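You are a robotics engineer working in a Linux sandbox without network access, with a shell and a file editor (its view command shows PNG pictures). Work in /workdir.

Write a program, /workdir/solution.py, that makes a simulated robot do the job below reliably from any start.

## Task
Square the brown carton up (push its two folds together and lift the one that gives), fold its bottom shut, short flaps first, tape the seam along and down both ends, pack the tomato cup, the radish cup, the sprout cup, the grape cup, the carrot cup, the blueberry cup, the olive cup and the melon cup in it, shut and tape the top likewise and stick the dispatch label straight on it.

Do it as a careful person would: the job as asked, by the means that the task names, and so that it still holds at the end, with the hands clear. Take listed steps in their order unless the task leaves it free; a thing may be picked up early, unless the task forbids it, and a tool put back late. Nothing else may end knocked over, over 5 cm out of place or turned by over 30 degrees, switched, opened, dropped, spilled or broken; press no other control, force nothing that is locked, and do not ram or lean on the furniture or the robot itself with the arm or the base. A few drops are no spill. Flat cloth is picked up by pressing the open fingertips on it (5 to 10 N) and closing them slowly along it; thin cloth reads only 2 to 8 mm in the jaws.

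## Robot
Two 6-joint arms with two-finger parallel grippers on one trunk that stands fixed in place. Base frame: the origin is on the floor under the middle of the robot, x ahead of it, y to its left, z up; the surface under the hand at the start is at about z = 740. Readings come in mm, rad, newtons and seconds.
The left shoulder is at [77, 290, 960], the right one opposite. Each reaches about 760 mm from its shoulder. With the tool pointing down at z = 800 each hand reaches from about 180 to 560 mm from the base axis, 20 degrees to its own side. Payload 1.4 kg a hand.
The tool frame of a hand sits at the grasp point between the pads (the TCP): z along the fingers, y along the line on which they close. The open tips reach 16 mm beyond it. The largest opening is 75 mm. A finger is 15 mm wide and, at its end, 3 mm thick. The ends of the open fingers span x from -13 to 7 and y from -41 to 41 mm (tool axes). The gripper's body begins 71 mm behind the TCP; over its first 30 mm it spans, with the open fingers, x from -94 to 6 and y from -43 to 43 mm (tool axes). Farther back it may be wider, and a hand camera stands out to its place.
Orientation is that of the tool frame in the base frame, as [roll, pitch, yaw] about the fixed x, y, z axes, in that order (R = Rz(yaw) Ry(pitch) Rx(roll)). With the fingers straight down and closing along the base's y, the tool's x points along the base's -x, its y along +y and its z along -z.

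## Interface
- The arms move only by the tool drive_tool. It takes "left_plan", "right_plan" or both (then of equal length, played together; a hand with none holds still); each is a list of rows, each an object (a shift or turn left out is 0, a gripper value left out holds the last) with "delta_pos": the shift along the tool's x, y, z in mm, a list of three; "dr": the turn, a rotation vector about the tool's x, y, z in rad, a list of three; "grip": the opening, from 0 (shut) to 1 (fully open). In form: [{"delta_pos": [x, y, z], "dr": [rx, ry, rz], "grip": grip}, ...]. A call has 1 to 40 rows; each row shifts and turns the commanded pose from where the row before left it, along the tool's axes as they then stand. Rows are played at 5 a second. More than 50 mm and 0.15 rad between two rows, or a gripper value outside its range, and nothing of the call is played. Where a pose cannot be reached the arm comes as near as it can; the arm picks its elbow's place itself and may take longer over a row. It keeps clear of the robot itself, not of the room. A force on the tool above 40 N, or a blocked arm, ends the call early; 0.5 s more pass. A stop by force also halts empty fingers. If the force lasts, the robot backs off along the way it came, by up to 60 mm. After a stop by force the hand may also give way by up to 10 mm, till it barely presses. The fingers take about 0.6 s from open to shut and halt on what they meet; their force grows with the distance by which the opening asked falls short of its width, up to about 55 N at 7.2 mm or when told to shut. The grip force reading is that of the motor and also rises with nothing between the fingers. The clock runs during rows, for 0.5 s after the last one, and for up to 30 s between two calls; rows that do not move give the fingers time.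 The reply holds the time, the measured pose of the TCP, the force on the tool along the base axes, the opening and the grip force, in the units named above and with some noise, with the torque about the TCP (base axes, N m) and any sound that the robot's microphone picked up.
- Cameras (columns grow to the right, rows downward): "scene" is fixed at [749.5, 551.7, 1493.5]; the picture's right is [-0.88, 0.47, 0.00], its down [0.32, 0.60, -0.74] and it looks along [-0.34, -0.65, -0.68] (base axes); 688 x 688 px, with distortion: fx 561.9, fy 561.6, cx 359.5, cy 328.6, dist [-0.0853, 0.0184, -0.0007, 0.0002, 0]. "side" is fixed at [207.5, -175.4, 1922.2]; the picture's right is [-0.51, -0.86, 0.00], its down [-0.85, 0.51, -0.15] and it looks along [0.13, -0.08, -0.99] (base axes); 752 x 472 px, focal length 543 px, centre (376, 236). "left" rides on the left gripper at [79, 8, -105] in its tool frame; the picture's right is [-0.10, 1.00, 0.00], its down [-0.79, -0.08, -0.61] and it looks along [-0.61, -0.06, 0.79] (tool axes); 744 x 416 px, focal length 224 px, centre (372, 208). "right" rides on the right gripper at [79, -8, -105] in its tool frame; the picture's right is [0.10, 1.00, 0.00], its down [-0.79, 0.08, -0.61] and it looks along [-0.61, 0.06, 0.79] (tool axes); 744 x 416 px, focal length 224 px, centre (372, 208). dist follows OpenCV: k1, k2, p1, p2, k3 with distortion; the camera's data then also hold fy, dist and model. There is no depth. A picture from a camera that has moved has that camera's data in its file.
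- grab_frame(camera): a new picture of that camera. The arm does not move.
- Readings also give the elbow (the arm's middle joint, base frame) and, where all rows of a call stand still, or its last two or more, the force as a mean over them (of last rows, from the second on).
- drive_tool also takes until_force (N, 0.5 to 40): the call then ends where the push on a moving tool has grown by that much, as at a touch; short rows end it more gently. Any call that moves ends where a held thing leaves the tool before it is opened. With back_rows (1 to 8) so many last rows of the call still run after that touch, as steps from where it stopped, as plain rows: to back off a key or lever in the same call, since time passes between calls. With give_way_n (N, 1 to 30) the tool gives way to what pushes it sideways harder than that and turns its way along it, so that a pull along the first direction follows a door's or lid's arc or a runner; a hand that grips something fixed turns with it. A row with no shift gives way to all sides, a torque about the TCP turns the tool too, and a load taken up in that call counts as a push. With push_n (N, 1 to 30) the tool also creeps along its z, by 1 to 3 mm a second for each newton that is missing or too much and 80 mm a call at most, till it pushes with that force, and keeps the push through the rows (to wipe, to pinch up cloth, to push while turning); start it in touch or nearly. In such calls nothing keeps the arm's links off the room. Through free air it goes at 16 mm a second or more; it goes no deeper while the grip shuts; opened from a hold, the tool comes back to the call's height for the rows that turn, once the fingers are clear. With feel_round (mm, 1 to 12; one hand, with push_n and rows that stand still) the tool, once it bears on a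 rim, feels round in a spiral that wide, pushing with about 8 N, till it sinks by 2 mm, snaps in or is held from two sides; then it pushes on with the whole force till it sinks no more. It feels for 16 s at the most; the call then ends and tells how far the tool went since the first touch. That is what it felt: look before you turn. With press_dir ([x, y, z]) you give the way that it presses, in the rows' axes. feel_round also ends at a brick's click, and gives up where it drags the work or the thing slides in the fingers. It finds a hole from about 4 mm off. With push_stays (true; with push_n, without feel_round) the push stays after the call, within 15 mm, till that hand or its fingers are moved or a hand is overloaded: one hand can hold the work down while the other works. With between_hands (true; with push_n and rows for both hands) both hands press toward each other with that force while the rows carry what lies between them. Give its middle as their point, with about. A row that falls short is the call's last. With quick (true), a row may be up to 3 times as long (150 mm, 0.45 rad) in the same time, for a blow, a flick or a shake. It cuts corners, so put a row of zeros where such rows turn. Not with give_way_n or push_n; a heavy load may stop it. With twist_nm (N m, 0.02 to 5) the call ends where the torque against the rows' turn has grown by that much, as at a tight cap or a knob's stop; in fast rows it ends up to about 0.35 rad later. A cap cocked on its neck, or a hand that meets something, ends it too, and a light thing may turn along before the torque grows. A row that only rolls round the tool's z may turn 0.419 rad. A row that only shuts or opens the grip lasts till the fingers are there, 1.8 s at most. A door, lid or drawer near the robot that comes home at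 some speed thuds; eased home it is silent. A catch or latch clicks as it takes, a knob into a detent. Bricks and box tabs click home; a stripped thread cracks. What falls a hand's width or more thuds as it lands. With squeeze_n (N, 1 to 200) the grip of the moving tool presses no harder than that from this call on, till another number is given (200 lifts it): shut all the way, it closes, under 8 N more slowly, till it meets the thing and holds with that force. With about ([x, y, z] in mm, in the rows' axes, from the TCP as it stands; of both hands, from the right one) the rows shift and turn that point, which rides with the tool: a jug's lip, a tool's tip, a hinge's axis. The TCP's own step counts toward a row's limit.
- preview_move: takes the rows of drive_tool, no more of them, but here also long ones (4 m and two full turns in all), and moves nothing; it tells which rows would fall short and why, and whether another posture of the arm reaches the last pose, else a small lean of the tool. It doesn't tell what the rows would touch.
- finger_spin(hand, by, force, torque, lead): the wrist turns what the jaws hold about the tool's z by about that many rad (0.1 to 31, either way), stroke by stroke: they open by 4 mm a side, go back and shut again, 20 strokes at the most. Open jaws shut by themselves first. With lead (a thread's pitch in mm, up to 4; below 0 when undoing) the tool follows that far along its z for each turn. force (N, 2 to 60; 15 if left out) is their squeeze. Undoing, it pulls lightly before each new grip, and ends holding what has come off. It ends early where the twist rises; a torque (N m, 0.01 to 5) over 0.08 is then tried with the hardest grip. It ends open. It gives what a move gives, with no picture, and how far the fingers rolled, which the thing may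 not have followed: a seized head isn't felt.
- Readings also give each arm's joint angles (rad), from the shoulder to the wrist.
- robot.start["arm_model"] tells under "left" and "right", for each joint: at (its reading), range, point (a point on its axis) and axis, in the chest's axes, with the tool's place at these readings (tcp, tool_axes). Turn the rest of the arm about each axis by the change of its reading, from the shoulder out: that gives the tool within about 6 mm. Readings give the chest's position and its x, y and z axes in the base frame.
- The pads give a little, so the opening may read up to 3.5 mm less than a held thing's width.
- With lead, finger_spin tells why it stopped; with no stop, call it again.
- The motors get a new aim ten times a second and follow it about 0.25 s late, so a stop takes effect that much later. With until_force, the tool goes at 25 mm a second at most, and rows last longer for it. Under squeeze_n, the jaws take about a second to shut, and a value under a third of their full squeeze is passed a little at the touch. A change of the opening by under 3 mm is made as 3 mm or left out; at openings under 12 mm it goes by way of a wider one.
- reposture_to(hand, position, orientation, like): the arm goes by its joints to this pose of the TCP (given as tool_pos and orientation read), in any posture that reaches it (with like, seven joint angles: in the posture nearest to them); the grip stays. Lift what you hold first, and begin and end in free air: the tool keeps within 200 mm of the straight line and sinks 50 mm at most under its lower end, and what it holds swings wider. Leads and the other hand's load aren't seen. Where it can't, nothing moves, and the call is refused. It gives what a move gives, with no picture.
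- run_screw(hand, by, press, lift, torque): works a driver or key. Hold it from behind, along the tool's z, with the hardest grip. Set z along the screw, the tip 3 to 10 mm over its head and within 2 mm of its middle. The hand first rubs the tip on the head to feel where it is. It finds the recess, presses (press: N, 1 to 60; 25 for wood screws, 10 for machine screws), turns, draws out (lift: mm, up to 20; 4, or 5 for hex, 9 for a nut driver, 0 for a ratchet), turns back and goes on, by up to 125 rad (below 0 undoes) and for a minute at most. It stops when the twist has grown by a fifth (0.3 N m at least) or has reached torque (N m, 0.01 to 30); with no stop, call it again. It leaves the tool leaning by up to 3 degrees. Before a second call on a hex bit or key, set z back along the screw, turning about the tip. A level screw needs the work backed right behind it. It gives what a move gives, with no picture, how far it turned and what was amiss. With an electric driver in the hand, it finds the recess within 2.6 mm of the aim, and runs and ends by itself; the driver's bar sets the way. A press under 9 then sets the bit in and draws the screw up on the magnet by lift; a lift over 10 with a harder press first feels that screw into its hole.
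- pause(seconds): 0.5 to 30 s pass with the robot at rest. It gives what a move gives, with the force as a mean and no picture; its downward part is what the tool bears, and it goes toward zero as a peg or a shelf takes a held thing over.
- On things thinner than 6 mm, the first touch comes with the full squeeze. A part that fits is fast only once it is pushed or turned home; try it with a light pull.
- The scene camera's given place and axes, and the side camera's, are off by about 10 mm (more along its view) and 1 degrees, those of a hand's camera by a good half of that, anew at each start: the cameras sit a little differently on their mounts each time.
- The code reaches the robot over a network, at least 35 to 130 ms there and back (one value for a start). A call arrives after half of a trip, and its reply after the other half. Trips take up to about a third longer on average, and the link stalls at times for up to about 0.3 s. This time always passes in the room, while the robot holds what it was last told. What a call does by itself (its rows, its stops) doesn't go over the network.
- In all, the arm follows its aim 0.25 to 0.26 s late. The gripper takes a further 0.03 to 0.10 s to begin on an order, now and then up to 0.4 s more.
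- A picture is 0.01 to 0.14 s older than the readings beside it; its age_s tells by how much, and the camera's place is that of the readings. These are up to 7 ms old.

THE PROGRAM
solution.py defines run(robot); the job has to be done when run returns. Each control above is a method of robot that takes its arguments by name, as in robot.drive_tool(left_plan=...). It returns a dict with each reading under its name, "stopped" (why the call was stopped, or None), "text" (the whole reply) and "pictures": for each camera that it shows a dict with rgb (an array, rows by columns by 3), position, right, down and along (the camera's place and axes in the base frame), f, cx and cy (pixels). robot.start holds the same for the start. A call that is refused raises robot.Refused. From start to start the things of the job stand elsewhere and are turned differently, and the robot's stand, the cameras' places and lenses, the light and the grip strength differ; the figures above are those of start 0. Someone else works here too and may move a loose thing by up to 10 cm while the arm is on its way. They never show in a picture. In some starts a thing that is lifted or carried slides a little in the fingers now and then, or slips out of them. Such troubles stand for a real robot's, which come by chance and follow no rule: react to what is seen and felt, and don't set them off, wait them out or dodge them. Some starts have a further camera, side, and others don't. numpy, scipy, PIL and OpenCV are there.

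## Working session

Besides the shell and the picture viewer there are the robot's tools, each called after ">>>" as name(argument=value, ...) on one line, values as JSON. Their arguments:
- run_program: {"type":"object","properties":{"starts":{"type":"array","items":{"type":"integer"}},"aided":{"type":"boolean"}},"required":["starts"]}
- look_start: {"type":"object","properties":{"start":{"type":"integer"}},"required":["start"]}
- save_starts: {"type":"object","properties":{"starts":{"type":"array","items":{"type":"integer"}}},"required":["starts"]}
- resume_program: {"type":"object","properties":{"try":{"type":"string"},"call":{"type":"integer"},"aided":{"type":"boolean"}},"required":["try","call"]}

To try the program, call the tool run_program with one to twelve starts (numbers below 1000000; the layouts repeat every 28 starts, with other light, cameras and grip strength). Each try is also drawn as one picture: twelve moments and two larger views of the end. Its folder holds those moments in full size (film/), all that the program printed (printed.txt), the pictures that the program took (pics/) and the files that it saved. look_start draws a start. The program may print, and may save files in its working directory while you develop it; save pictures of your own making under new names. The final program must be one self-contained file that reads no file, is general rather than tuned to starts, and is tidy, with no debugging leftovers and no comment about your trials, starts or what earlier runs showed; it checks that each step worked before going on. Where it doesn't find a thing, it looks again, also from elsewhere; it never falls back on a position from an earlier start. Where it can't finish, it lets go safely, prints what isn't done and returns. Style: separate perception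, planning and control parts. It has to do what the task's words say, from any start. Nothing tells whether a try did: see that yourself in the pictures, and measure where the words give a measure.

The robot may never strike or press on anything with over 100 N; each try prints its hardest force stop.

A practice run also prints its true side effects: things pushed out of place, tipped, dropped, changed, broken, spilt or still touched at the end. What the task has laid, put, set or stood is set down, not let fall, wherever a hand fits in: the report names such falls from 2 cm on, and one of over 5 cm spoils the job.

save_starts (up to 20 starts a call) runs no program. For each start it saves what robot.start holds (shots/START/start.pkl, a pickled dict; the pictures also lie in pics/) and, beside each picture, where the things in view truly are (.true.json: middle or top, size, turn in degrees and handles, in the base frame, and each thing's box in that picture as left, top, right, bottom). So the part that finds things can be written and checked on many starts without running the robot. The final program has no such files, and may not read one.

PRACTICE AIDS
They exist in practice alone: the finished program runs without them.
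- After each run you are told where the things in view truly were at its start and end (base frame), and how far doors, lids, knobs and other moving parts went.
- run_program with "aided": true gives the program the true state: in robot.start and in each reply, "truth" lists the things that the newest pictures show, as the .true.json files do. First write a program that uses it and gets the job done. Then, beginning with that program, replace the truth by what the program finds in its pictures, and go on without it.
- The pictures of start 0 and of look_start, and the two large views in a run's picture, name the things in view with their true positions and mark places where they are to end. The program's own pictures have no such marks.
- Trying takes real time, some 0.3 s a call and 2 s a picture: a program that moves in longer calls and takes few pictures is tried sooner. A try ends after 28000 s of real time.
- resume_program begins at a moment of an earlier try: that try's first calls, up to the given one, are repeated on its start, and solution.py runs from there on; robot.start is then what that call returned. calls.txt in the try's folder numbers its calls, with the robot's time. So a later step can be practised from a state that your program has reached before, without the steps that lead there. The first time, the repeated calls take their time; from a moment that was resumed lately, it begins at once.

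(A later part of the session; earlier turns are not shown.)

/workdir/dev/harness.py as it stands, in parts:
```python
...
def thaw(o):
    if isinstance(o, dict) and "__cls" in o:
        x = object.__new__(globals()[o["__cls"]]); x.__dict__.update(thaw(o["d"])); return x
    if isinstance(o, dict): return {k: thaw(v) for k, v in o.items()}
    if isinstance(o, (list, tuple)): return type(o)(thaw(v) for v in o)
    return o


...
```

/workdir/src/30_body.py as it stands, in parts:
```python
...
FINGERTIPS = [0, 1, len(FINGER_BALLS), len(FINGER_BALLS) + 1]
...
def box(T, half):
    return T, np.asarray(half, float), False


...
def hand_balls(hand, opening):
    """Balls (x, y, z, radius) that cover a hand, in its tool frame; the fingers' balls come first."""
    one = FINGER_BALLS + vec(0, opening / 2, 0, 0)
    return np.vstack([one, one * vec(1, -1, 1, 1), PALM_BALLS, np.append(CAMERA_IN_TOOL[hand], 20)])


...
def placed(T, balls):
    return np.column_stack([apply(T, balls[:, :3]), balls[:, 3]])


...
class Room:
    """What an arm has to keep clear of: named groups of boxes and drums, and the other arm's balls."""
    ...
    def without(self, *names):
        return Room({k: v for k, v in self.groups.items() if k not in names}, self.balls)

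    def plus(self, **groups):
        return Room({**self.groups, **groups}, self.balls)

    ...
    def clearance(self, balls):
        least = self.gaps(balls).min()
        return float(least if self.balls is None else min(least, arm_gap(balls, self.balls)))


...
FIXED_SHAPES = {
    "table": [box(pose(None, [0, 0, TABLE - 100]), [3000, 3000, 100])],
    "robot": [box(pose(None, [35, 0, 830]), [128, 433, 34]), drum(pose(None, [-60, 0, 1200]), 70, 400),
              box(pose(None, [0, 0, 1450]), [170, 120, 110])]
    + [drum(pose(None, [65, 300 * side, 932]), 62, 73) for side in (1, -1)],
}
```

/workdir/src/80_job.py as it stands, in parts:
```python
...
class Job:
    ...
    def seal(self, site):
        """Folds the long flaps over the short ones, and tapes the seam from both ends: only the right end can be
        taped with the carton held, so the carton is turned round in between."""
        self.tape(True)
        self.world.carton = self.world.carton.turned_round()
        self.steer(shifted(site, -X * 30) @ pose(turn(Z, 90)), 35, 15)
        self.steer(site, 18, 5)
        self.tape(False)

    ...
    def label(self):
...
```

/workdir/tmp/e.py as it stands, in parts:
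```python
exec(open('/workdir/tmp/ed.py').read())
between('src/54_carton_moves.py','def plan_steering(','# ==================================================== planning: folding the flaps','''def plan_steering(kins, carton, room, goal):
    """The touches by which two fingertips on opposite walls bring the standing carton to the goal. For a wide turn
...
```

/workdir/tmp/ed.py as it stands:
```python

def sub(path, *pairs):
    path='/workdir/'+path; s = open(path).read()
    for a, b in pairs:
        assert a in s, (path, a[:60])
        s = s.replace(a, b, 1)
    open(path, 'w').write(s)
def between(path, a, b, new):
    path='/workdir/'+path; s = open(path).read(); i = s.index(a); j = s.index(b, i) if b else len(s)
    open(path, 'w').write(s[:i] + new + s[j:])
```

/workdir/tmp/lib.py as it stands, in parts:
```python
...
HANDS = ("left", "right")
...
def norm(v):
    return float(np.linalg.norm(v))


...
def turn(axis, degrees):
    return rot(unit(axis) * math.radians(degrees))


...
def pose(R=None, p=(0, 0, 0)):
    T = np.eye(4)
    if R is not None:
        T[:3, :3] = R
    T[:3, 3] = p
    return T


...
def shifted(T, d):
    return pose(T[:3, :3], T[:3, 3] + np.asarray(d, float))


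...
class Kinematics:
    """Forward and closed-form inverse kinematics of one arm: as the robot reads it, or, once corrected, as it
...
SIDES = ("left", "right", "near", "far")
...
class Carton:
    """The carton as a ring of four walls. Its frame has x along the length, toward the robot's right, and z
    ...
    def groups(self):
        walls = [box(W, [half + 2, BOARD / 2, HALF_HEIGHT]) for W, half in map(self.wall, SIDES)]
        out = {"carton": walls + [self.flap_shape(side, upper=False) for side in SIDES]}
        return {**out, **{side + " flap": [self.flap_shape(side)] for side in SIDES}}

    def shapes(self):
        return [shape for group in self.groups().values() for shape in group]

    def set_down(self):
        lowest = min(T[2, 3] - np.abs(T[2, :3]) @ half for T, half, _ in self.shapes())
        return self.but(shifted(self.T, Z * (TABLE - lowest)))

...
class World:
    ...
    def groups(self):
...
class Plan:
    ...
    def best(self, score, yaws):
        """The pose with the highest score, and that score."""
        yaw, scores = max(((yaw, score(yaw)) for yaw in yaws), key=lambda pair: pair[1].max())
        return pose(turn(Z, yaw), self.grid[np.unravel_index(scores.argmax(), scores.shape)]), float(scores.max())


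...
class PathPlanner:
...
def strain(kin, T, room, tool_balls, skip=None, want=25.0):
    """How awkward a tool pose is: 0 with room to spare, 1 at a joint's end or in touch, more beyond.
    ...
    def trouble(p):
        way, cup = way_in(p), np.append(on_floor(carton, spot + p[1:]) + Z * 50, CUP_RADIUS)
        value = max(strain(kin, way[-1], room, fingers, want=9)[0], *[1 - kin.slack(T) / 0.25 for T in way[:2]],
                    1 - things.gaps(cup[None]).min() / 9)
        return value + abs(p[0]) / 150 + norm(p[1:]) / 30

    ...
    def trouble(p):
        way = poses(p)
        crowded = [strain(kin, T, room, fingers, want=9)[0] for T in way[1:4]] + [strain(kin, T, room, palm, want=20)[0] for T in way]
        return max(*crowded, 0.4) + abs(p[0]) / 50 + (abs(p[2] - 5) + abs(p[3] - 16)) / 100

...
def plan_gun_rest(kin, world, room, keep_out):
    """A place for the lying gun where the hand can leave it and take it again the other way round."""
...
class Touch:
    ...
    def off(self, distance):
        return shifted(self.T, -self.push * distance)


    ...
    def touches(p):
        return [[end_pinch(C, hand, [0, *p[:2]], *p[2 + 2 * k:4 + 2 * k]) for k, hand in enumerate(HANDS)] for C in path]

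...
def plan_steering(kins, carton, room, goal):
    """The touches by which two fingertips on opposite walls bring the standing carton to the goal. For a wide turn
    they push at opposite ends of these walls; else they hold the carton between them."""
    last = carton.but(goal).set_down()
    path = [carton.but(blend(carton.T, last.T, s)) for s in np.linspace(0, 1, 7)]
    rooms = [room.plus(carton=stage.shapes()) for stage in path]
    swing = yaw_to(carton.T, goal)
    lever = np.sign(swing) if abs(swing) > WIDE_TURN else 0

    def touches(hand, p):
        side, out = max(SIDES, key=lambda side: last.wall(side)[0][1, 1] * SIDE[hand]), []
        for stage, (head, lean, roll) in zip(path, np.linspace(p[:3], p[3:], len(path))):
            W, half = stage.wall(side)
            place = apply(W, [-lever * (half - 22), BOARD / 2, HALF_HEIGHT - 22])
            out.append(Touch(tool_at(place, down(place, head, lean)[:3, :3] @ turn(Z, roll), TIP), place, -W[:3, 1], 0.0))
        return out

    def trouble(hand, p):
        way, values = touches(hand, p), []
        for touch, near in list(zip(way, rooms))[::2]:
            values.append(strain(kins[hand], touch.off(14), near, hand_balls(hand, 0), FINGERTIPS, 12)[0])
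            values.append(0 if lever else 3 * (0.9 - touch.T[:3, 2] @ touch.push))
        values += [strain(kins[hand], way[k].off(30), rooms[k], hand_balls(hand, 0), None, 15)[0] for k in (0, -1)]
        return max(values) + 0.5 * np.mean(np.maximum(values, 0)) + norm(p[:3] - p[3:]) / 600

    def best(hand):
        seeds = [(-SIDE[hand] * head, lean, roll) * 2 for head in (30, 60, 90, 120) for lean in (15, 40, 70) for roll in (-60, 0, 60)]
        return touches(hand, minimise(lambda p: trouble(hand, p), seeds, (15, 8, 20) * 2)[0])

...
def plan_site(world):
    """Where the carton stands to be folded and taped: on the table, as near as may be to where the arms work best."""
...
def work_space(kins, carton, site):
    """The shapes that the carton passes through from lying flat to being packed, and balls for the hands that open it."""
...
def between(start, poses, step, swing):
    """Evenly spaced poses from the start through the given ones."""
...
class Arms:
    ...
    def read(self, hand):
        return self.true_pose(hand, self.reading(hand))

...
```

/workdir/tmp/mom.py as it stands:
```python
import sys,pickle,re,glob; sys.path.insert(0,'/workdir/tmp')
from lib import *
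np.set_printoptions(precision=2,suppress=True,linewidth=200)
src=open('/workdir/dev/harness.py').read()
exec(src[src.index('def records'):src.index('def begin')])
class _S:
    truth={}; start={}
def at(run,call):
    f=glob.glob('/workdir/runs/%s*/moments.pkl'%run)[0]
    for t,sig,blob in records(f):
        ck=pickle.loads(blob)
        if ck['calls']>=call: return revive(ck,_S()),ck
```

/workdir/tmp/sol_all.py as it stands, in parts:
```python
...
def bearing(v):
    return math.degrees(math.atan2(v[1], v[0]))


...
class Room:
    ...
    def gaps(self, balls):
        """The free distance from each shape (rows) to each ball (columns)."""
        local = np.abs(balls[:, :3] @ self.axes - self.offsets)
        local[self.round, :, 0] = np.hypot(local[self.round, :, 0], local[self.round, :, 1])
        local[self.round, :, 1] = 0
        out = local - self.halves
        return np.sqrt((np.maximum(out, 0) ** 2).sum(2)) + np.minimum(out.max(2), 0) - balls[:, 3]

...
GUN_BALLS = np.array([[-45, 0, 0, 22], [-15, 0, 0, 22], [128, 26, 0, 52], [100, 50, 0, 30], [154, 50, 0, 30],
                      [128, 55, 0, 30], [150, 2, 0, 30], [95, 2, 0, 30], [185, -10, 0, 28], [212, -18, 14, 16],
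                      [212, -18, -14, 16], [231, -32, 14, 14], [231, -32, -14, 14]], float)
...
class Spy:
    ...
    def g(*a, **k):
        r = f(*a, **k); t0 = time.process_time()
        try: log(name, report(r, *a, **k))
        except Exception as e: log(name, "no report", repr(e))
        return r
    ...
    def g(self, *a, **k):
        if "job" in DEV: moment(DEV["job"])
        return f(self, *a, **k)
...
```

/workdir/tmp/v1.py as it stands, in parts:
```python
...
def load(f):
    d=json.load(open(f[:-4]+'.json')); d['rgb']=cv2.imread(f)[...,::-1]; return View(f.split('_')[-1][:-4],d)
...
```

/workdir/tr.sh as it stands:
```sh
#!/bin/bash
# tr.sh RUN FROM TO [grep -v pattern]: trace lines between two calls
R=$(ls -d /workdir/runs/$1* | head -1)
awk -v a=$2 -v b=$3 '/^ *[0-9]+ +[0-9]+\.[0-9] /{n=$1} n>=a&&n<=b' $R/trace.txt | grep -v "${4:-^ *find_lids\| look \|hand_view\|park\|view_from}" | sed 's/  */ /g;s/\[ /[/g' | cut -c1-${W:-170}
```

>>> run_program(starts=[11,196,197,198,200,201,202,203], aided=true)

```text
start 11: the program ran to its end; ended at 1677 s after 829 calls; force stops 0; side effects: none; picture: runs/112_start11/film.png
truly, at the start (base frame, mm): brown carton middle [435.0, 65.0, 742.0], turned -90.0 degrees; tomato cup middle [408.0, 251.0, 770.0], turned 72.0 degrees; brown carton inside top [393.0, 65.0, 828.0], turned -90.0 degrees; radish cup middle [323.0, -532.0, 770.0], turned 174.0 degrees; sprout cup middle [404.0, 373.0, 770.0], turned 97.0 degrees; grape cup middle [504.0, 273.0, 770.0], turned 157.0 degrees; carrot cup middle [660.0, 352.0, 770.0], turned 110.0 degrees; blueberry cup middle [569.0, 384.0, 770.0], turned 164.0 degrees; olive cup middle [620.0, 210.0, 770.0], turned -94.0 degrees; melon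 cup middle [778.0, 278.0, 770.0], turned -145.0 degrees; dispatch label middle [510.0, -475.0, 815.0], turned -90.0 degrees; brown carton back bottom flap middle [344.0, -105.0, 752.0], turned to 0.0 degrees (shut 90.0, open 0.0); brown carton front bottom flap middle [344.0, 65.0, 742.0], turned to 0.0 degrees (shut 90.0, open 0.0); brown carton left bottom flap middle [348.0, 105.0, 749.0], turned to 0.0 degrees (shut 90.0, open 0.0); brown carton back wall middle [435.0, -105.0, 752.0], turned to 178.0 degrees (shut 90.0, open 0.0); brown carton left wall middle [435.0, 105.0, 749.0], turned to 2.0 degrees (shut 90.0, open 0.0)
truly, at the end (base frame, mm): brown carton middle [337.0, -90.0, 790.0], turned 97.0 degrees; dispatch label middle [510.0, -475.0, 815.0], turned -90.0 degrees; brown carton right top flap middle [413.0, 3.0, 834.0], turned to 90.0 degrees (shut 90.0, open 0.0); brown carton right wall middle [408.0, 46.0, 790.0], turned to 90.0 degrees (shut 90.0, open 0.0); brown carton front top flap middle [380.0, -85.0, 838.0], turned to 90.3 degrees (shut 90.0, open 0.0); brown carton back top flap middle [467.0, -74.0, 838.0], turned to 90.3 degrees (shut 90.0, open 0.0); brown carton left top flap middle [434.0, -163.0, 834.0], turned to 90.0 degrees (shut 90.0, open 0.0); brown carton left wall middle [439.0, -206.0, 790.0], turned to 90.0 degrees (shut 90.0, open 0.0); brown carton back wall middle [510.0, -69.0, 790.0], turned to 90.0 degrees (shut 90.0, open 0.0); red tape gun middle [312.0, -420.0, 769.0], turned 30.0 degrees; label feeder middle [536.0, -475.0, 777.0], turned -90.0 degrees
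truly, parts that move: brown carton back bottom flap turns from 90 (shut) to 0 (open) degrees: 0 at the start, -8.8 to 90.4 on the way, 90 at the end; brown carton front bottom flap turns from 90 (shut) to 0 (open) degrees: 0 at the start, -5.3 to 90.6 on the way, 90 at the end; brown carton left bottom flap turns from 90 (shut) to 0 (open) degrees: 0 at the start, 0 to 156.9 on the way, 89.7 at the end; brown carton back wall turns from 90 (shut) to 0 (open) degrees: 178 at the start, 45 to 178 on the way, 90 at the end; brown carton left wall turns from 90 (shut) to 0 (open) degrees: 2 at the start, 2 to 120 on the way, 90 at the end; brown carton left top flap turns from 90 (shut) to 0 (open) degrees: 0 at the start, -0.4 to 107.3 on the way, 90 at the end; brown carton front top flap turns from 90 (shut) to 0 (open) degrees: 0 at the start, 0 to 90.3 on the way, 90.3 at the end; brown carton right bottom flap turns from 90 (shut) to 0 (open) degrees: -0 at the start, -0 to 156.3 on the way, 89.7 at the end
[survey 58] [ready_gun 75] [square_up 158] [stand_up 172] [seal_bottom 335] [turn_over 362] [pack 650] Trouble: no clear way for the left arm
Trouble: no clear way for the left arm
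Trouble: no clear way for the left arm
FAILED in seal_top call 829 the carton does not turn on the table

start 196: the program ran to its end; ended at 2007 s after 936 calls; force stops 0; side effects: none; picture: runs/112_start196/film.png
truly, at the start (base frame, mm): brown carton middle [383.0, -72.0, 742.0], turned -83.0 degrees; tomato cup middle [296.0, 189.0, 770.0], turned -66.0 degrees; brown carton inside top [341.0, -77.0, 828.0], turned -83.0 degrees; radish cup middle [264.0, -634.0, 770.0], turned -117.0 degrees; sprout cup middle [413.0, 146.0, 770.0], turned 91.0 degrees; grape cup middle [600.0, 62.0, 770.0], turned -28.0 degrees; carrot cup middle [525.0, 180.0, 770.0], turned 127.0 degrees; blueberry cup middle [469.0, 275.0, 770.0], turned 0.0 degrees; olive cup middle [654.0, 269.0, 770.0], turned -64.0 degrees; melon cup middle [579.0, -77.0, 770.0], turned 51.0 degrees; dispatch label middle [389.0, -591.0, 815.0], turned -86.0 degrees; brown carton left wall middle [378.0, -32.0, 749.0], turned to 2.0 degrees (shut 90.0, open 0.0); brown carton left bottom flap middle [291.0, -44.0, 749.0], turned to 0.0 degrees (shut 90.0, open 0.0); brown carton front bottom flap middle [292.0, -84.0, 742.0], turned to 0.0 degrees (shut 90.0, open 0.0); brown carton back bottom flap middle [314.0, -252.0, 752.0], turned to 0.0 degrees (shut 90.0, open 0.0); brown carton left top flap middle [465.0, -21.0, 749.0], turned to 0.0 degrees (shut 90.0, open 0.0)
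truly, at the end (base frame, mm): brown carton middle [533.0, -83.0, 790.0], turned -85.0 degrees; dispatch label middle [494.0, -86.0, 840.0], turned 5.0 degrees; label feeder middle [415.0, -589.0, 777.0], turned -86.0 degrees; red tape gun middle [404.0, -442.0, 769.0], turned 11.0 degrees
truly, parts that move: brown carton left wall turns from 90 (shut) to 0 (open) degrees: 2 at the start, 2 to 119.2 on the way, 90.2 at the end; brown carton left bottom flap turns from 90 (shut) to 0 (open) degrees: 0 at the start, 0 to 156.6 on the way, 89.7 at the end; brown carton front bottom flap turns from 90 (shut) to 0 (open) degrees: 0 at the start, -1.9 to 90.6 on the way, 90 at the end; brown carton back bottom flap turns from 90 (shut) to 0 (open) degrees: 0 at the start, -6.9 to 90.4 on the way, 90 at the end; brown carton left top flap turns from 90 (shut) to 0 (open) degrees: 0 at the start, -0.3 to 114.3 on the way, 89.8 at the end; brown carton back wall turns from 90 (shut) to 0 (open) degrees: 178 at the start, 45 to 178 on the way, 89.8 at the end; brown carton front top flap turns from 90 (shut) to 0 (open) degrees: 0 at the start, -0.8 to 90.3 on the way, 90 at the end; brown carton back top flap turns from 90 (shut) to 0 (open) degrees: 0 at the start, -2.4 to 90.3 on the way, 89.9 at the end
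[survey 58] [ready_gun 75] [square_up 212] [stand_up 226] [seal_bottom 389] [turn_over 416] [pack 660] 703 1463.0 lean_on:2529     stopped in row 3 (right hand): the held thing left the tool;
704 1464.1 lean_on:2529     stopped in row 2 (left hand): the held thing left the tool; 
705 1465.5 lean_on:2529     stopped in row 2 (left hand): the held thing left the tool; 
706 1467.0 lean_on:2529     stopped in row 2 (left hand): the held thing left the tool; 
707 1468.4 lean_on:2529     stopped in row 2 (left hand): the held thing left the tool; 
708 1469.8 lean_on:2529     stopped in row 2 (left hand): the held thing left the tool; 
Trouble: stopped in row 2 (left hand): the held thing left the tool
709 1471.6 withdraw:1984    stopped in row 4 (left hand): the held thing left the tool; 
711 1476.5 withdraw:1984    stopped in row 10 (right hand): the held thing left the tool
[seal_top 893] [gun_back 909] [label 936]

start 197: the program ran to its end; ended at 1872 s after 909 calls; force stops 1, the hardest at 43 N; side effects: none; picture: runs/112_start197/film.png
truly, at the start (base frame, mm): brown carton middle [335.0, -35.0, 742.0], turned -90.0 degrees; tomato cup middle [284.0, 150.0, 770.0], turned 17.0 degrees; brown carton inside top [293.0, -35.0, 828.0], turned -90.0 degrees; radish cup middle [228.0, -645.0, 770.0], turned -120.0 degrees; sprout cup middle [343.0, 353.0, 770.0], turned -63.0 degrees; grape cup middle [508.0, 279.0, 770.0], turned 29.0 degrees; carrot cup middle [512.0, -65.0, 770.0], turned -14.0 degrees; blueberry cup middle [619.0, 201.0, 770.0], turned -165.0 degrees; olive cup middle [591.0, 297.0, 770.0], turned 170.0 degrees; melon cup middle [578.0, 90.0, 770.0], turned -9.0 degrees; dispatch label middle [410.0, -575.0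, 815.0], turned -90.0 degrees; brown carton back wall middle [335.0, -205.0, 752.0], turned to 178.0 degrees (shut 90.0, open 0.0); brown carton left wall middle [335.0, 5.0, 749.0], turned to 2.0 degrees (shut 90.0, open 0.0); brown carton front bottom flap middle [244.0, -35.0, 742.0], turned to 0.0 degrees (shut 90.0, open 0.0); brown carton back bottom flap middle [244.0, -205.0, 752.0], turned to 0.0 degrees (shut 90.0, open 0.0); brown carton left bottom flap middle [248.0, 5.0, 749.0], turned to 0.0 degrees (shut 90.0, open 0.0)
truly, at the end (base frame, mm): brown carton middle [529.0, -78.0, 790.0], turned -84.0 degrees; dispatch label middle [410.0, -575.0, 815.0], turned -90.0 degrees; red tape gun middle [312.0, -484.0, 769.0], turned 23.0 degrees; label feeder middle [436.0, -575.0, 777.0], turned -90.0 degrees; brown carton right wall middle [455.0, -213.0, 790.0], turned to 89.9 degrees (shut 90.0, open 0.0); brown carton right top flap middle [451.0, -170.0, 834.0], turned to 89.9 degrees (shut 90.0, open 0.0)
truly, parts that move: brown carton back wall turns from 90 (shut) to 0 (open) degrees: 178 at the start, 45 to 178 on the way, 90.1 at the end; brown carton left wall turns from 90 (shut) to 0 (open) degrees: 2 at the start, 2 to 117.7 on the way, 89.9 at the end; brown carton front bottom flap turns from 90 (shut) to 0 (open) degrees: 0 at the start, -1.9 to 90.6 on the way, 90 at the end; brown carton back bottom flap turns from 90 (shut) to 0 (open) degrees: 0 at the start, -10.1 to 90.4 on the way, 90 at the end; brown carton left bottom flap turns from 90 (shut) to 0 (open) degrees: 0 at the start, 0 to 154.4 on the way, 89.7 at the end; brown carton right bottom flap turns from 90 (shut) to 0 (open) degrees: -0 at the start, -0 to 157.4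 on the way, 89.7 at the end; brown carton right wall turns from 90 (shut) to 0 (open) degrees: 2 at the start, 2 to 135 on the way, 89.9 at the end; brown carton left top flap turns from 90 (shut) to 0 (open) degrees: 0 at the start, -0.9 to 106.4 on the way, 89.9 at the end
[survey 59] [ready_gun 77] [square_up 203] [stand_up 217] [seal_bottom 378] [turn_over 405] 544 1174.9 reach_into_car:2 stopped in row 5 (left hand): the force on the tool passed i
Trouble: stopped in row 5 (left hand): the force on the tool passed its limit at 43 N (the readings are from after the stop)
[pack 684] [seal_top 889] 898 1859.4 take_gun:2351    stopped in row 7 (right hand): the held thing left the tool;
Trouble: the tape gun has slipped out of the right hand
FAILED in gun_back call 909   File "solution.py", line 2169, in gun
    view = self.view_from("right", apply(self.world.gun, [[-60, 0, 0], [130, 65, 20], [165, 0, 20]]), way, distance)
                                   ~~~~~^^^^^^^^^^^^^^^^^^^^^^^^^^^^^^^^^^^^^^^^^^^^^^^^^^^^^^^^^^^^
  File "solution.py", line 76, in apply
    return np.asarray(points, float) @ T[:3, :3].T + T[:3, 3]
                                       ~^^^^^^^^
TypeError: 'NoneType' object is not subscriptable

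start 198: the program ran to its end; ended at 1106 s after 526 calls; force stops 0; side effects: none; picture: runs/112_start198/film.png
truly, at the start (base frame, mm): brown carton middle [335.0, -28.0, 742.0], turned -81.0 degrees; tomato cup middle [340.0, 334.0, 770.0], turned -17.0 degrees; brown carton inside top [293.0, -35.0, 828.0], turned -81.0 degrees; radish cup middle [353.0, -586.0, 770.0], turned -72.0 degrees; sprout cup middle [217.0, 186.0, 770.0], turned 101.0 degrees; grape cup middle [202.0, 384.0, 770.0], turned 81.0 degrees; carrot cup middle [437.0, 227.0, 770.0], turned 170.0 degrees; blueberry cup middle [577.0, 217.0, 770.0], turned -52.0 degrees; olive cup middle [496.0, 330.0, 770.0], turned -179.0 degrees; melon cup middle [512.0, 57.0, 770.0], turned -152.0 degrees; dispatch label middle [473.0, -536.0, 815.0], turned -94.0 degrees; brown carton left wall middle [329.0, 12.0, 749.0], turned to 2.0 degrees (shut 90.0, open 0.0); brown carton front bottom flap middle [245.0, -42.0, 742.0], turned to 0.0 degrees (shut 90.0, open 0.0); brown carton left bottom flap middle [242.0, -2.0, 749.0], turned to 0.0 degrees (shut 90.0, open 0.0); brown carton left top flap middle [415.0, 25.0, 749.0], turned to 0.0 degrees (shut 90.0, open 0.0); brown carton back bottom flap middle [271.0, -210.0, 752.0], turned to 0.0 degrees (shut 90.0, open 0.0)
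truly, at the end (base frame, mm): brown carton middle [312.0, -27.0, 790.0], turned 92.0 degrees; tomato cup middle [454.0, 71.0, 777.0], turned 144.0 degrees; brown carton inside top [398.0, -24.0, 748.0], turned 92.0 degrees; radish cup middle [343.0, 66.0, 777.0], turned 81.0 degrees; sprout cup middle [460.0, -123.0, 777.0], turned 11.0 degrees; grape cup middle [203.0, 384.0, 770.0], turned 85.0 degrees; carrot cup middle [437.0, 227.0, 770.0], turned 170.0 degrees; blueberry cup middle [577.0, 217.0, 770.0], turned -52.0 degrees; olive cup middle [496.0, 330.0, 770.0], turned -179.0 degrees; melon cup middle [323.0, 202.0, 770.0], turned -145.0 degrees; dispatch label middle [473.0, -536.0, 815.0], turned -94.0 degrees; brown carton front top flap middle [313.0, -27.0, 881.0], turned to 1.2 degrees (shut 90.0, open 0.0); brown carton left top flap middle [403.0, -153.0, 877.0], turned to 0.9 degrees (shut 90.0, open 0.0); brown carton back top flap middle [485.0, -27.0, 881.0], turned to 1.2 degrees (shut 90.0, open 0.0); red tape gun middle [250.0, -523.0, 769.0], turned -111.0 degrees; brown carton right top flap middle [394.0, 100.0, 877.0], turned to 0.1 degrees (shut 90.0, open 0.0)
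truly, parts that move: brown carton left wall turns from 90 (shut) to 0 (open) degrees: 2 at the start, 2 to 117 on the way, 92 at the end; brown carton front bottom flap turns from 90 (shut) to 0 (open) degrees: 0 at the start, -2.1 to 90.5 on the way, 90.2 at the end; brown carton left bottom flap turns from 90 (shut) to 0 (open) degrees: 0 at the start, 0 to 156.7 on the way, 89.9 at the end; brown carton left top flap turns from 90 (shut) to 0 (open) degrees: 0 at the start, 0 to 4.4 on the way, 0.9 at the end; brown carton back bottom flap turns from 90 (shut) to 0 (open) degrees: 0 at the start, -7.4 to 90.4 on the way, 90.1 at the end; brown carton back wall turns from 90 (shut) to 0 (open) degrees: 178 at the start, 45 to 178 on the way, 88 at the end; brown carton right bottom flap turns from 90 (shut) to 0 (open) degrees: -0 at the start, -0 to 153 on the way, 89.9 at the end; brown carton front top flap turns from 90 (shut) to 0 (open) degrees: 0 at the start, 0 to 1.3 on the way, 1.2 at the end
[survey 59] [ready_gun 77] [square_up 186] [stand_up 200] [seal_bottom 362] [turn_over 389] 511 1088.8 take_cup:2249    stopped in row 4 (left hand): the held thing left the tool; 
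Trouble: the grape has slipped out of the left hand
FAILED in pack call 526     hand = self.hand_for(name)
  File "solution.py", line 2219, in hand_for
    hand = min(HANDS, key=lambda hand: norm(flat(self.world.cups[name] - self.arms.kin[hand].base)) - 70 * SIDE[hand])
  File "solution.py", line 2219, in <lambda>
    hand = min(HANDS, key=lambda hand: norm(flat(self.world.cups[name] - self.arms.kin[hand].base)) - 70 * SIDE[hand])
                                                 ~~~~~~~~~~~~~~~^^^^^^
KeyError: 'grape'

start 200: the program ran to its end; ended at 1975 s after 985 calls; force stops 2, the hardest at 46 N; side effects: none; picture: runs/112_start200/film.png
truly, at the start (base frame, mm): brown carton middle [372.0, 69.0, 742.0], turned -72.0 degrees; tomato cup middle [337.0, 268.0, 770.0], turned -91.0 degrees; brown carton inside top [332.0, 56.0, 828.0], turned -72.0 degrees; radish cup middle [393.0, -614.0, 770.0], turned 80.0 degrees; sprout cup middle [598.0, 48.0, 770.0], turned 148.0 degrees; grape cup middle [428.0, 281.0, 770.0], turned -70.0 degrees; carrot cup middle [594.0, 182.0, 770.0], turned 6.0 degrees; blueberry cup middle [533.0, 268.0, 770.0], turned -3.0 degrees; olive cup middle [631.0, -93.0, 770.0], turned 164.0 degrees; melon cup middle [515.0, 412.0, 770.0], turned 177.0 degrees; dispatch label middle [522.0, -605.0, 815.0], turned -103.0 degrees; brown carton back bottom flap middle [339.0, -121.0, 752.0], turned to 0.0 degrees (shut 90.0, open 0.0); brown carton right bottom flap middle [355.0, -158.0, 745.0], turned to -0.0 degrees (shut 90.0, open 0.0); brown carton front bottom flap middle [286.0, 40.0, 742.0], turned to 0.0 degrees (shut 90.0, open 0.0); brown carton back wall middle [426.0, -93.0, 752.0], turned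 to 178.0 degrees (shut 90.0, open 0.0); brown carton left bottom flap middle [277.0, 79.0, 749.0], turned to 0.0 degrees (shut 90.0, open 0.0)
truly, at the end (base frame, mm): brown carton middle [499.0, 23.0, 790.0], turned -76.0 degrees; dispatch label middle [456.0, 22.0, 841.0], turned 15.0 degrees; red tape gun middle [457.0, -445.0, 769.0], turned 10.0 degrees
truly, parts that move: brown carton back bottom flap turns from 90 (shut) to 0 (open) degrees: 0 at the start, -8.5 to 90.4 on the way, 90 at the end; brown carton right bottom flap turns from 90 (shut) to 0 (open) degrees: -0 at the start, -0 to 151 on the way, 89.7 at the end; brown carton front bottom flap turns from 90 (shut) to 0 (open) degrees: 0 at the start, -6.6 to 90.4 on the way, 90 at the end; brown carton back wall turns from 90 (shut) to 0 (open) degrees: 178 at the start, 45 to 178 on the way, 89.2 at the end; brown carton left bottom flap turns from 90 (shut) to 0 (open) degrees: 0 at the start, 0 to 159.9 on the way, 89.7 at the end; brown carton left wall turns from 90 (shut) to 0 (open) degrees: 2 at the start, 2 to 118.7 on the way, 90.8 at the end; brown carton left top flap turns from 90 (shut) to 0 (open) degrees: 0 at the start, -0.4 to 107.3 on the way, 89.8 at the end; brown carton front top flap turns from 90 (shut) to 0 (open) degrees: 0 at the start, -8.7 to 90.3 on the way, 90 at the end
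[survey 58] [ready_gun 75] [square_up 213] [stand_up 227] [seal_bottom 392] [turn_over 419] 580 1169.1 reach_into_car:2 stopped in row 5 (left hand): the force on the tool passed i
Trouble: stopped in row 5 (left hand): the force on the tool passed its limit at 46 N (the readings are from after the stop)
607 1214.2 reach_into_car:2 stopped in row 7 (left hand): the force on the tool passed i
Trouble: stopped in row 7 (left hand): the force on the tool passed its limit at 40 N (the readings are from after the stop)
[pack 729] [seal_top 939] [gun_back 956] [label 985]

start 201: the program ran to its end; ended at 703 s after 343 calls; force stops 0; side effects: none; picture: runs/112_start201/film.png
truly, at the start (base frame, mm): tomato cup middle [211.0, 199.0, 770.0], turned -89.0 degrees; brown carton inside top [326.0, 67.0, 828.0], turned -105.0 degrees; radish cup middle [240.0, -665.0, 770.0], turned -138.0 degrees; sprout cup middle [317.0, 260.0, 770.0], turned 127.0 degrees; grape cup middle [232.0, 356.0, 770.0], turned 128.0 degrees; carrot cup middle [565.0, -40.0, 770.0], turned -180.0 degrees; blueberry cup middle [604.0, 282.0, 770.0], turned 138.0 degrees; olive cup middle [500.0, 235.0, 770.0], turned 29.0 degrees; melon cup middle [632.0, 164.0, 770.0], turned 107.0 degrees; dispatch label middle [388.0, -623.0, 815.0], turned -72.0 degrees; brown carton back wall middle [322.0, -108.0, 752.0], turned to 178.0 degrees (shut 90.0, open 0.0); brown carton right wall middle [311.0, -147.0, 745.0], turned to 2.0 degrees (shut 90.0, open 0.0); brown carton back bottom flap middle [234.0, -84.0, 752.0], turned to 0.0 degrees (shut 90.0, open 0.0); brown carton back top flap middle [410.0, -131.0, 752.0], turned to 0.0 degrees (shut 90.0, open 0.0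); brown carton left bottom flap middle [292.0, 118.0, 749.0], turned to 0.0 degrees (shut 90.0, open 0.0); brown carton right bottom flap middle [227.0, -124.0, 745.0], turned to -0.0 degrees (shut 90.0, open 0.0)
truly, at the end (base frame, mm): brown carton middle [379.0, 4.0, 874.0], turned 179.0 degrees; tomato cup middle [211.0, 199.0, 770.0], turned -89.0 degrees; brown carton inside top [378.0, -83.0, 916.0], turned 179.0 degrees; radish cup middle [240.0, -665.0, 770.0], turned -138.0 degrees; sprout cup middle [317.0, 260.0, 770.0], turned 127.0 degrees; grape cup middle [232.0, 356.0, 770.0], turned 128.0 degrees; carrot cup middle [370.0, 374.0, 770.0], turned -163.0 degrees; blueberry cup middle [604.0, 282.0, 770.0], turned 138.0 degrees; olive cup middle [473.0, 298.0, 770.0], turned 45.0 degrees; melon cup middle [632.0, 164.0, 770.0], turned 107.0 degrees; dispatch label middle [388.0, -623.0, 815.0], turned -72.0 degrees; brown carton back bottom flap middle [384.0, -127.0, 922.0], turned to 90.2 degrees (shut 90.0, open 0.0); brown carton front bottom flap middle [379.0, -40.0, 922.0], turned to 90.3 degrees (shut 90.0, open 0.0); brown carton back wall middle [383.0, -170.0, 874.0], turned to 87.9 degrees (shut 90.0, open 0.0); brown carton right bottom flap middle [298.0, -81.0, 917.0], turned to 92.1 degrees (shut 90.0, open 0.0); brown carton right wall middle [254.0, -82.0, 874.0], turned to 92.1 degrees (shut 90.0, open 0.0)
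truly, parts that move: brown carton back wall turns from 90 (shut) to 0 (open) degrees: 178 at the start, 45 to 178 on the way, 87.9 at the end; brown carton right wall turns from 90 (shut) to 0 (open) degrees: 2 at the start, 2 to 135 on the way, 92.1 at the end; brown carton back bottom flap turns from 90 (shut) to 0 (open) degrees: 0 at the start, -9.1 to 90.4 on the way, 90.2 at the end; brown carton back top flap turns from 90 (shut) to 0 (open) degrees: 0 at the start, 0 to 0 on the way, 0 at the end; brown carton left bottom flap turns from 90 (shut) to 0 (open) degrees: 0 at the start, 0 to 158.5 on the way, 95.6 at the end; brown carton right bottom flap turns from 90 (shut) to 0 (open) degrees: -0 at the start, -0 to 152.5 on the way, 92.1 at the end; brown carton right top flap turns from 90 (shut) to 0 (open) degrees: -0 at the start, -0 to -0 on the way, 0 at the end; brown carton left wall turns from 90 (shut) to 0 (open) degrees: 2 at the start, 2 to 122.2 on the way, 92.1 at the end
[survey 58] [ready_gun 76] [square_up 194] [stand_up 208] Trouble: a pose is out of the right arm's reach
Trouble: a pose is out of the right arm's reach
Trouble: a pose is out of the right arm's reach
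FAILED in seal_bottom call 343 the carton does not turn on the table

start 202: the program ran to its end; ended at 1936 s after 924 calls; force stops 0; side effects: none; picture: runs/112_start202/film.png
truly, at the start (base frame, mm): brown carton middle [361.0, -87.0, 742.0], turned -87.0 degrees; tomato cup middle [366.0, 153.0, 770.0], turned 28.0 degrees; brown carton inside top [319.0, -89.0, 828.0], turned -87.0 degrees; radish cup middle [344.0, -699.0, 770.0], turned -45.0 degrees; sprout cup middle [366.0, 324.0, 770.0], turned 116.0 degrees; grape cup middle [507.0, 253.0, 770.0], turned -99.0 degrees; carrot cup middle [658.0, 9.0, 770.0], turned 137.0 degrees; blueberry cup middle [715.0, 200.0, 770.0], turned 132.0 degrees; olive cup middle [701.0, 111.0, 770.0], turned 71.0 degrees; melon cup middle [567.0, 117.0, 770.0], turned -6.0 degrees; dispatch label middle [518.0, -643.0, 815.0], turned -85.0 degrees; brown carton back wall middle [370.0, -257.0, 752.0], turned to 178.0 degrees (shut 90.0, open 0.0); brown carton back bottom flap middle [279.0, -262.0, 752.0], turned to 0.0 degrees (shut 90.0, open 0.0); brown carton back top flap middle [461.0, -252.0, 752.0], turned to 0.0 degrees (shut 90.0, open 0.0); brown carton front bottom flap middle [270.0, -92.0, 742.0], turned to 0.0 degrees (shut 90.0, open 0.0); brown carton left wall middle [359.0, -47.0, 749.0], turned to 2.0 degrees (shut 90.0, open 0.0)
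truly, at the end (base frame, mm): brown carton middle [527.0, -80.0, 790.0], turned -88.0 degrees; dispatch label middle [487.0, -80.0, 840.0], turned 2.0 degrees; red tape gun middle [455.0, -492.0, 769.0], turned 10.0 degrees
truly, parts that move: brown carton back wall turns from 90 (shut) to 0 (open) degrees: 178 at the start, 45 to 178 on the way, 90.7 at the end; brown carton back bottom flap turns from 90 (shut) to 0 (open) degrees: 0 at the start, -6.7 to 90.4 on the way, 90 at the end; brown carton back top flap turns from 90 (shut) to 0 (open) degrees: 0 at the start, -3.4 to 90.3 on the way, 89.9 at the end; brown carton front bottom flap turns from 90 (shut) to 0 (open) degrees: 0 at the start, -0.8 to 90.6 on the way, 90 at the end; brown carton left wall turns from 90 (shut) to 0 (open) degrees: 2 at the start, 2 to 118 on the way, 89.3 at the end; brown carton left bottom flap turns from 90 (shut) to 0 (open) degrees: 0 at the start, 0 to 157.7 on the way, 89.7 at the end; brown carton left top flap turns from 90 (shut) to 0 (open) degrees: 0 at the start, -1.6 to 107.3 on the way, 89.7 at the end; brown carton front top flap turns from 90 (shut) to 0 (open) degrees: 0 at the start, 0 to 90.3 on the way, 90 at the end
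[survey 58] [ready_gun 75] [square_up 187] [stand_up 201] [seal_bottom 366] [turn_over 393] [pack 675] [seal_top 882] [gun_back 898] [label 924]

start 203: the program ran to its end; ended at 186 s after 75 calls; force stops 2, the hardest at 47 N; side effects: cup gun is still touched; picture: runs/112_start203/film.png
truly, at the start (base frame, mm): brown carton middle [433.0, 85.0, 742.0], turned -88.0 degrees; tomato cup middle [454.0, 291.0, 770.0], turned -24.0 degrees; brown carton inside top [391.0, 83.0, 828.0], turned -88.0 degrees; radish cup middle [301.0, -511.0, 770.0], turned 147.0 degrees; sprout cup middle [309.0, 308.0, 770.0], turned 41.0 degrees; grape cup middle [739.0, 357.0, 770.0], turned -164.0 degrees; carrot cup middle [420.0, 378.0, 770.0], turned 70.0 degrees; blueberry cup middle [635.0, 217.0, 770.0], turned -166.0 degrees; olive cup middle [610.0, 304.0, 770.0], turned 56.0 degrees; melon cup middle [724.0, 227.0, 770.0], turned -132.0 degrees; dispatch label middle [490.0, -489.0, 815.0], turned -86.0 degrees; brown carton back bottom flap middle [348.0, -88.0, 752.0], turned to 0.0 degrees (shut 90.0, open 0.0); brown carton right bottom flap middle [354.0, -128.0, 745.0], turned to -0.0 degrees (shut 90.0, open 0.0); brown carton left bottom flap middle [344.0, 122.0, 749.0], turned to 0.0 degrees (shut 90.0, open 0.0); brown carton back wall middle [440.0, -85.0, 752.0], turned to 178.0 degrees (shut 90.0, open 0.0); brown carton front bottom flap middle [342.0, 81.0, 742.0], turned to 0.0 degrees (shut 90.0, open 0.0)
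truly, at the end (base frame, mm): tomato cup middle [454.0, 291.0, 770.0], turned -24.0 degrees; brown carton inside top [391.0, 83.0, 828.0], turned -88.0 degrees; radish cup middle [301.0, -511.0, 770.0], turned 147.0 degrees; sprout cup middle [309.0, 308.0, 770.0], turned 41.0 degrees; grape cup middle [739.0, 357.0, 770.0], turned -164.0 degrees; carrot cup middle [420.0, 378.0, 770.0], turned 70.0 degrees; blueberry cup middle [635.0, 217.0, 770.0], turned -166.0 degrees; olive cup middle [610.0, 304.0, 770.0], turned 56.0 degrees; melon cup middle [724.0, 227.0, 770.0], turned -132.0 degrees; dispatch label middle [490.0, -489.0, 816.0], turned -86.0 degrees; red tape gun middle [383.0, -493.0, 836.0], turned -94.0 degrees; label feeder middle [516.0, -487.0, 777.0], turned -86.0 degrees; brown carton right bottom flap middle [354.0, -128.0, 745.0], turned to -0.0 degrees (shut 90.0, open 0.0); brown carton back bottom flap middle [348.0, -88.0, 752.0], turned to 0.0 degrees (shut 90.0, open 0.0); brown carton right top flap middle [529.0, -121.0, 745.0], turned to -0.0 degrees (shut 90.0, open 0.0); brown carton back wall middle [440.0, -85.0, 752.0], turned to 178.0 degrees (shut 90.0, open 0.0)
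truly, parts that move: brown carton back bottom flap turns from 90 (shut) to 0 (open) degrees: 0 at the start, 0 to 0 on the way, 0 at the end; brown carton right bottom flap turns from 90 (shut) to 0 (open) degrees: -0 at the start, -0 to -0 on the way, -0 at the end; brown carton left bottom flap turns from 90 (shut) to 0 (open) degrees: 0 at the start, 0 to 0 on the way, 0 at the end; brown carton back wall turns from 90 (shut) to 0 (open) degrees: 178 at the start, 178 to 178 on the way, 178 at the end; brown carton front bottom flap turns from 90 (shut) to 0 (open) degrees: 0 at the start, 0 to 0 on the way, 0 at the end; brown carton right wall turns from 90 (shut) to 0 (open) degrees: 2 at the start, 2 to 2 on the way, 2 at the end; brown carton left wall turns from 90 (shut) to 0 (open) degrees: 2 at the start, 2 to 2 on the way, 2 at the end; brown carton left top flap turns from 90 (shut) to 0 (open) degrees: 0 at the start, 0 to 0 on the way, 0 at the end
[survey 58]  71 180.7 leave_gun:2356    stopped in row 6 (right hand): the force on the tool passed 
Trouble: stopped in row 6 (right hand): the force on the tool passed its limit at 47 N (the readings are from after the stop)
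 75 185.8 leave_gun:2356    stopped in row 6 (right hand): the force on the tool passed 
FAILED in ready_gun call 75 stopped in row 6 (right hand): the force on the tool passed its limit at 46 N (the readings are from after the stop)
```

```bash
cd /workdir; grep -h "??" runs/112_start11/trace.txt runs/112_start201/trace.txt | sed 's/  */ /g' | cut -c1-150; W=190 ./tr.sh 112_start11 783 792 | head -12; echo; W=170 ./tr.sh 112_start203 58 75 | head -20
```

```text
 ?? carry_by_tips:2455 left [283. 15. 828.] j2 0.55 robot/b33 15 arm 263: no clear way for the left arm
 ?? carry_by_tips:2455 left [283. 15. 828.] j2 0.52 robot/b33 18 arm 188: no clear way for the left arm
 ?? carry_by_tips:2455 left [282. 15. 827.] j2 0.51 robot/b33 16 arm 169: no clear way for the left arm
 ?? carry_by_tips:2455 right [ 545. -159. 911.] j3 -0.00 carton/b3 15 arm 195: a pose is out of the right arm's reach
 ?? carry_by_tips:2455 right [ 543. -159. 911.] j3 -0.01 carton/b2 9 arm 186: a pose is out of the right arm's reach
 ?? carry_by_tips:2455 right [ 543. -158. 911.] j3 -0.01 carton/b2 8 arm 191: a pose is out of the right arm's reach
 tape_cover [1.0, 1.0]
785 1611.5 carry_by_tips:2455 L[278 4 837] e[-4 -11 9] a3 F[-1 4 2] o0.0 left hand out of reach, approached as far as the arm can: row 11 (row 11: the arm would meet the robot's body; short 
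786 1613.6 carry_by_tips:2455 L[319 -10 909] e[2 1 1] a1 F[-4 3 -1] o0.0 
787 1615.1 carry_by_tips:2455 L[289 11 841] e[6 -4 13] a3 F[0 1 4] o0.0 left hand out of reach, approached as far as the arm can: row 4 (row 4: the arm would meet the robot's body; short by 
788 1617.1 carry_by_tips:2455 L[317 -11 909] e[0 0 1] a1 F[-5 3 -1] o0.0 
789 1618.7 carry_by_tips:2455 L[282 3 841] e[-1 -12 14] a4 F[-1 0 3] o0.0 left hand out of reach, approached as far as the arm can: row 4 (row 4: the arm would meet the robot's body; short b
790 1620.8 carry_by_tips:2455 L[319 -13 907] e[1 -1 -1] a1 F[-5 4 -1] o0.0 
 ?? carry_by_tips:2455 left [283. 15. 828.] j2 0.55 robot/b33 15 arm 263: no clear way for the left arm
791 1621.6 let_go:1975 L[319 -13 907] e[1 -1 -1] a1 F[-3 2 -1] o0.0 
792 1622.8 let_go:1976 L[318 -13 908] e[1 -1 0] a1 F[-4 2 0] o14.9 

 fit_carton 0.97 at [435. -0. 747.] yaw -88 pitch 90 roll 0 skew 2 up [1, 1, -1, 1] low [0, 0, 0, 0]
 true at [436. 0. 747.] yaw -88 pitch 90 roll 0 skew 2 up [0, 0, 0, 0] low [0, 0, 0, 0]
 find_gun [365. -373. 769.] 10 err [-0.4 1.2 0. ] -0.3
 find_label [489. -487. 815.] -86 err [-1.3 2.1 0. ] 0.5
 ===== ready_gun
 find_gun [365. -374. 769.] 10 err [0.1 0.1 0. ] -0.1
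 find_gun [365. -375. 769.] 10 err [0.1 -1. 0. ] -0.3
 63 166.6 take_gun:2339 R[381 -373 879] e[1 -1 0] a1 F[-5 1 -1] o51.8 
 64 167.8 take_gun:2340 R[381 -373 815] e[1 -1 1] a1 F[2 0 2] o51.8 
 65 168.6 take_gun:2341 R[380 -373 814] e[1 -1 1] a1 F[1 0 2] o51.8 
 find_gun [364. -374. 769.] 10 err [-0.7 -0.2 0. ] -0.1
 67 170.5 take_gun:2345 R[379 -373 769] e[0 -1 1] a1 F[-1 0 3] o51.8 
 68 171.9 take_gun:2346 R[379 -372 769] e[0 0 1] a0 F[-2 0 4] o21.8 
 69 173.9 take_gun:2351 R[379 -372 858] e[0 0 -1] a0 F[2 0 -7] o21.8 
 70 178.3 leave_gun:2355 R[370 -414 859] e[0 1 0] a1 F[2 -2 -4] o21.8 
 71 180.7 leave_gun:2356 R[379 -419 818] e[8 -4 49] a2 F[1 0 6] o21.8 stopped in row 6 (right hand): the force on the tool passed its limit at 47 N (t
 72 182.1 put_aside:2328 R[376 -418 855] e[-3 2 -3] a1 F[0 1 -6] o21.8 
 73 182.9 leave_gun:2355 R[368 -414 858] e[-2 2 -1] a1 F[1 1 -6] o21.8 
 74 183.7 anchor right
 75 185.8 leave_gun:2356 R[370 -414 820] e[-1 1 51] a0 F[-1 0 10] o21.8 stopped in row 6 (right hand): the force on the tool passed its limit at 46 N (t
```

```bash
cd /workdir && python3 - <<'E'
exec(open('/workdir/tmp/ed.py').read())
sub('src/30_body.py',("box(pose(None, [35, 0, 830]), [128, 433, 34])","box(pose(None, [35, 0, 830]), [136, 438, 42])"))
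between('src/54_carton_moves.py','''    def trouble(hand, p):
        way, values = touches(hand, p), []''','''    def best(hand):''','''    def trouble(hand, p):
        way, balls = touches(hand, p), hand_balls(hand, 0)
        values = [strain(kins[hand], T, room, balls, want=35)[0] for T in (way[0].off(30), way[2].T, way[4].T, way[6].off(30))]
        for touch, body in list(zip(way, bodies))[::2]:
            values.append(0.6 - body.clearance(np.delete(placed(touch.off(14), balls), FINGERTIPS, 0)) / 20)
            values.append(0 if lever else 3 * (0.9 - touch.T[:3, 2] @ touch.push))
        return max(values) + 0.5 * np.mean(np.maximum(values, 0)) + norm(p[:3] - p[3:]) / 600

''')
sub('src/54_carton_moves.py',("rooms = [room.plus(carton=stage.shapes()) for stage in path]","bodies = [Room(stage.groups()) for stage in path]"))
E
cat src/*.py > tmp/lib.py; cat > tmp/t1.py <<'E'
import sys,time,pickle; sys.path.insert(0,'/workdir/tmp')
from lib import *
import lib
st=pickle.load(open('/workdir/shots/0/start.pkl','rb'))
kins={h:Kinematics(st,h) for h in HANDS}
room=Room(dict(FIXED_SHAPES))
old=lib.minimise
def mm(*a,**k):
    r=old(*a,**k); print(' %.2f'%r[1],end=''); return r
lib.minimise=mm
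for ang in (90,72,60):
 for dx in (0,-25):
  print(ang,dx,end=':')
  for low in (0,90):
    site=pose(turn(Z,-88+low/45),[410+low/4.5,-82,874])
    mk=lambda T: Carton(T,90,dict.fromkeys(SIDES,90.),dict.fromkeys(SIDES,low)).set_down()
    mid=shifted(site,X*dx)@pose(turn(Z,ang))
    for a,b in ((site@pose(turn(Z,184)),mid),(mid,site)):
        s=plan_steering(kins,mk(a),room,b); print(' |',end='')
  print()
E
python3 tmp/t1.py; cat > tmp/t4.py <<'E'
import sys,time,pickle; sys.path.insert(0,'/workdir/tmp')
exec(open('/workdir/tmp/mom.py').read())
st=pickle.load(open('/workdir/shots/0/start.pkl','rb'))
kins={h:Kinematics(st,h) for h in HANDS}
for k,w in enumerate(pickle.load(open('/workdir/tmp/worlds.pkl','rb'))):
    if k==3: continue
    w=thaw(w); w.fallen={}; site=plan_site(w); shapes,_=work_space(kins,w.carton,site)
    G,v=plan_gun_rest(kins['right'],w,Room(w.groups()).without('gun'),shapes)
    print('%d:%.2f'%(k,v),end=' ',flush=True)
E
python3 tmp/t4.py
```

```text
90 0: 0.01 0.60 | 0.00 0.70 | 0.05 0.61 | 0.24 0.75 |
90 -25: 0.01 0.60 | 0.00 0.68 | 0.05 0.61 | 0.49 0.67 |
72 0: 0.03 0.60 | 0.00 0.36 | 0.07 0.60 | 0.00 0.43 |
72 -25: 0.05 0.60 | 0.00 0.41 | 0.07 0.61 | 0.12 0.29 |
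60 0: 0.04 0.60 | 0.00 0.24 | 0.08 0.62 | 0.00 0.21 |
60 -25: 0.04 0.60 | 0.00 0.21 | 0.07 0.62 | 0.00 0.09 |Traceback (most recent call last):
  File "/workdir/tmp/t4.py", line 7, in <module>
    w=thaw(w); w.fallen={}; site=plan_site(w); shapes,_=work_space(kins,w.carton,site)
               ^^^^^^^^
AttributeError: 'dict' object has no attribute 'fallen' and no __dict__ for setting new attributes
```

```bash
cd /workdir && sed -i 's/self.steer(shifted(site, -X \* 30) @ pose(turn(Z, 90)), 35, 15)/self.steer(site @ pose(turn(Z, 64)), 30, 15)/' src/80_job.py && sed -i 's/w=thaw(w); w.fallen={};/d=thaw(w); d=d.get("world",d); w=World(); w.__dict__.update(d if isinstance(d,dict) else d.__dict__);/' tmp/t4.py && python3 tmp/t4.py; cat > tmp/t2.py <<'E'
exec(open('/workdir/tmp/mom.py').read())
job,ck=at('112_start203',70); G=job.gun_rest; w=job.world
print(G[:3,3],bearing(G[:3,0]),w.cups['radish'],w.label[:3,3]); r=Room(w.groups()).without('table'); g=r.gaps(placed(G,GUN_BALLS))
print([(r.names[i],round(g[i].min())) for i in range(len(g)) if g[i].min()<40])
E
python3 tmp/t2.py
```

```text
0:0.19 1:0.17 2:0.19 4:0.20 5:0.18 6:0.19 7:0.52 8:0.19 9:0.19 10:0.20 11:0.76 12:0.21 13:1.00 14:0.19 15:0.71 16:0.19 17:0.18 18:0.54 19:0.20 20:0.76 21:0.19 22:0.18 23:0.18 24:0.19 25:0.20 26:0.19 27:0.19 [ 371.33 -400.76  769.  ] -93.57640529742258 [ 299.37 -509.18  740.  ] [ 488.69 -486.92  815.  ]
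[('radish', 11), ('feeder', 11), ('feeder', 12)]
```

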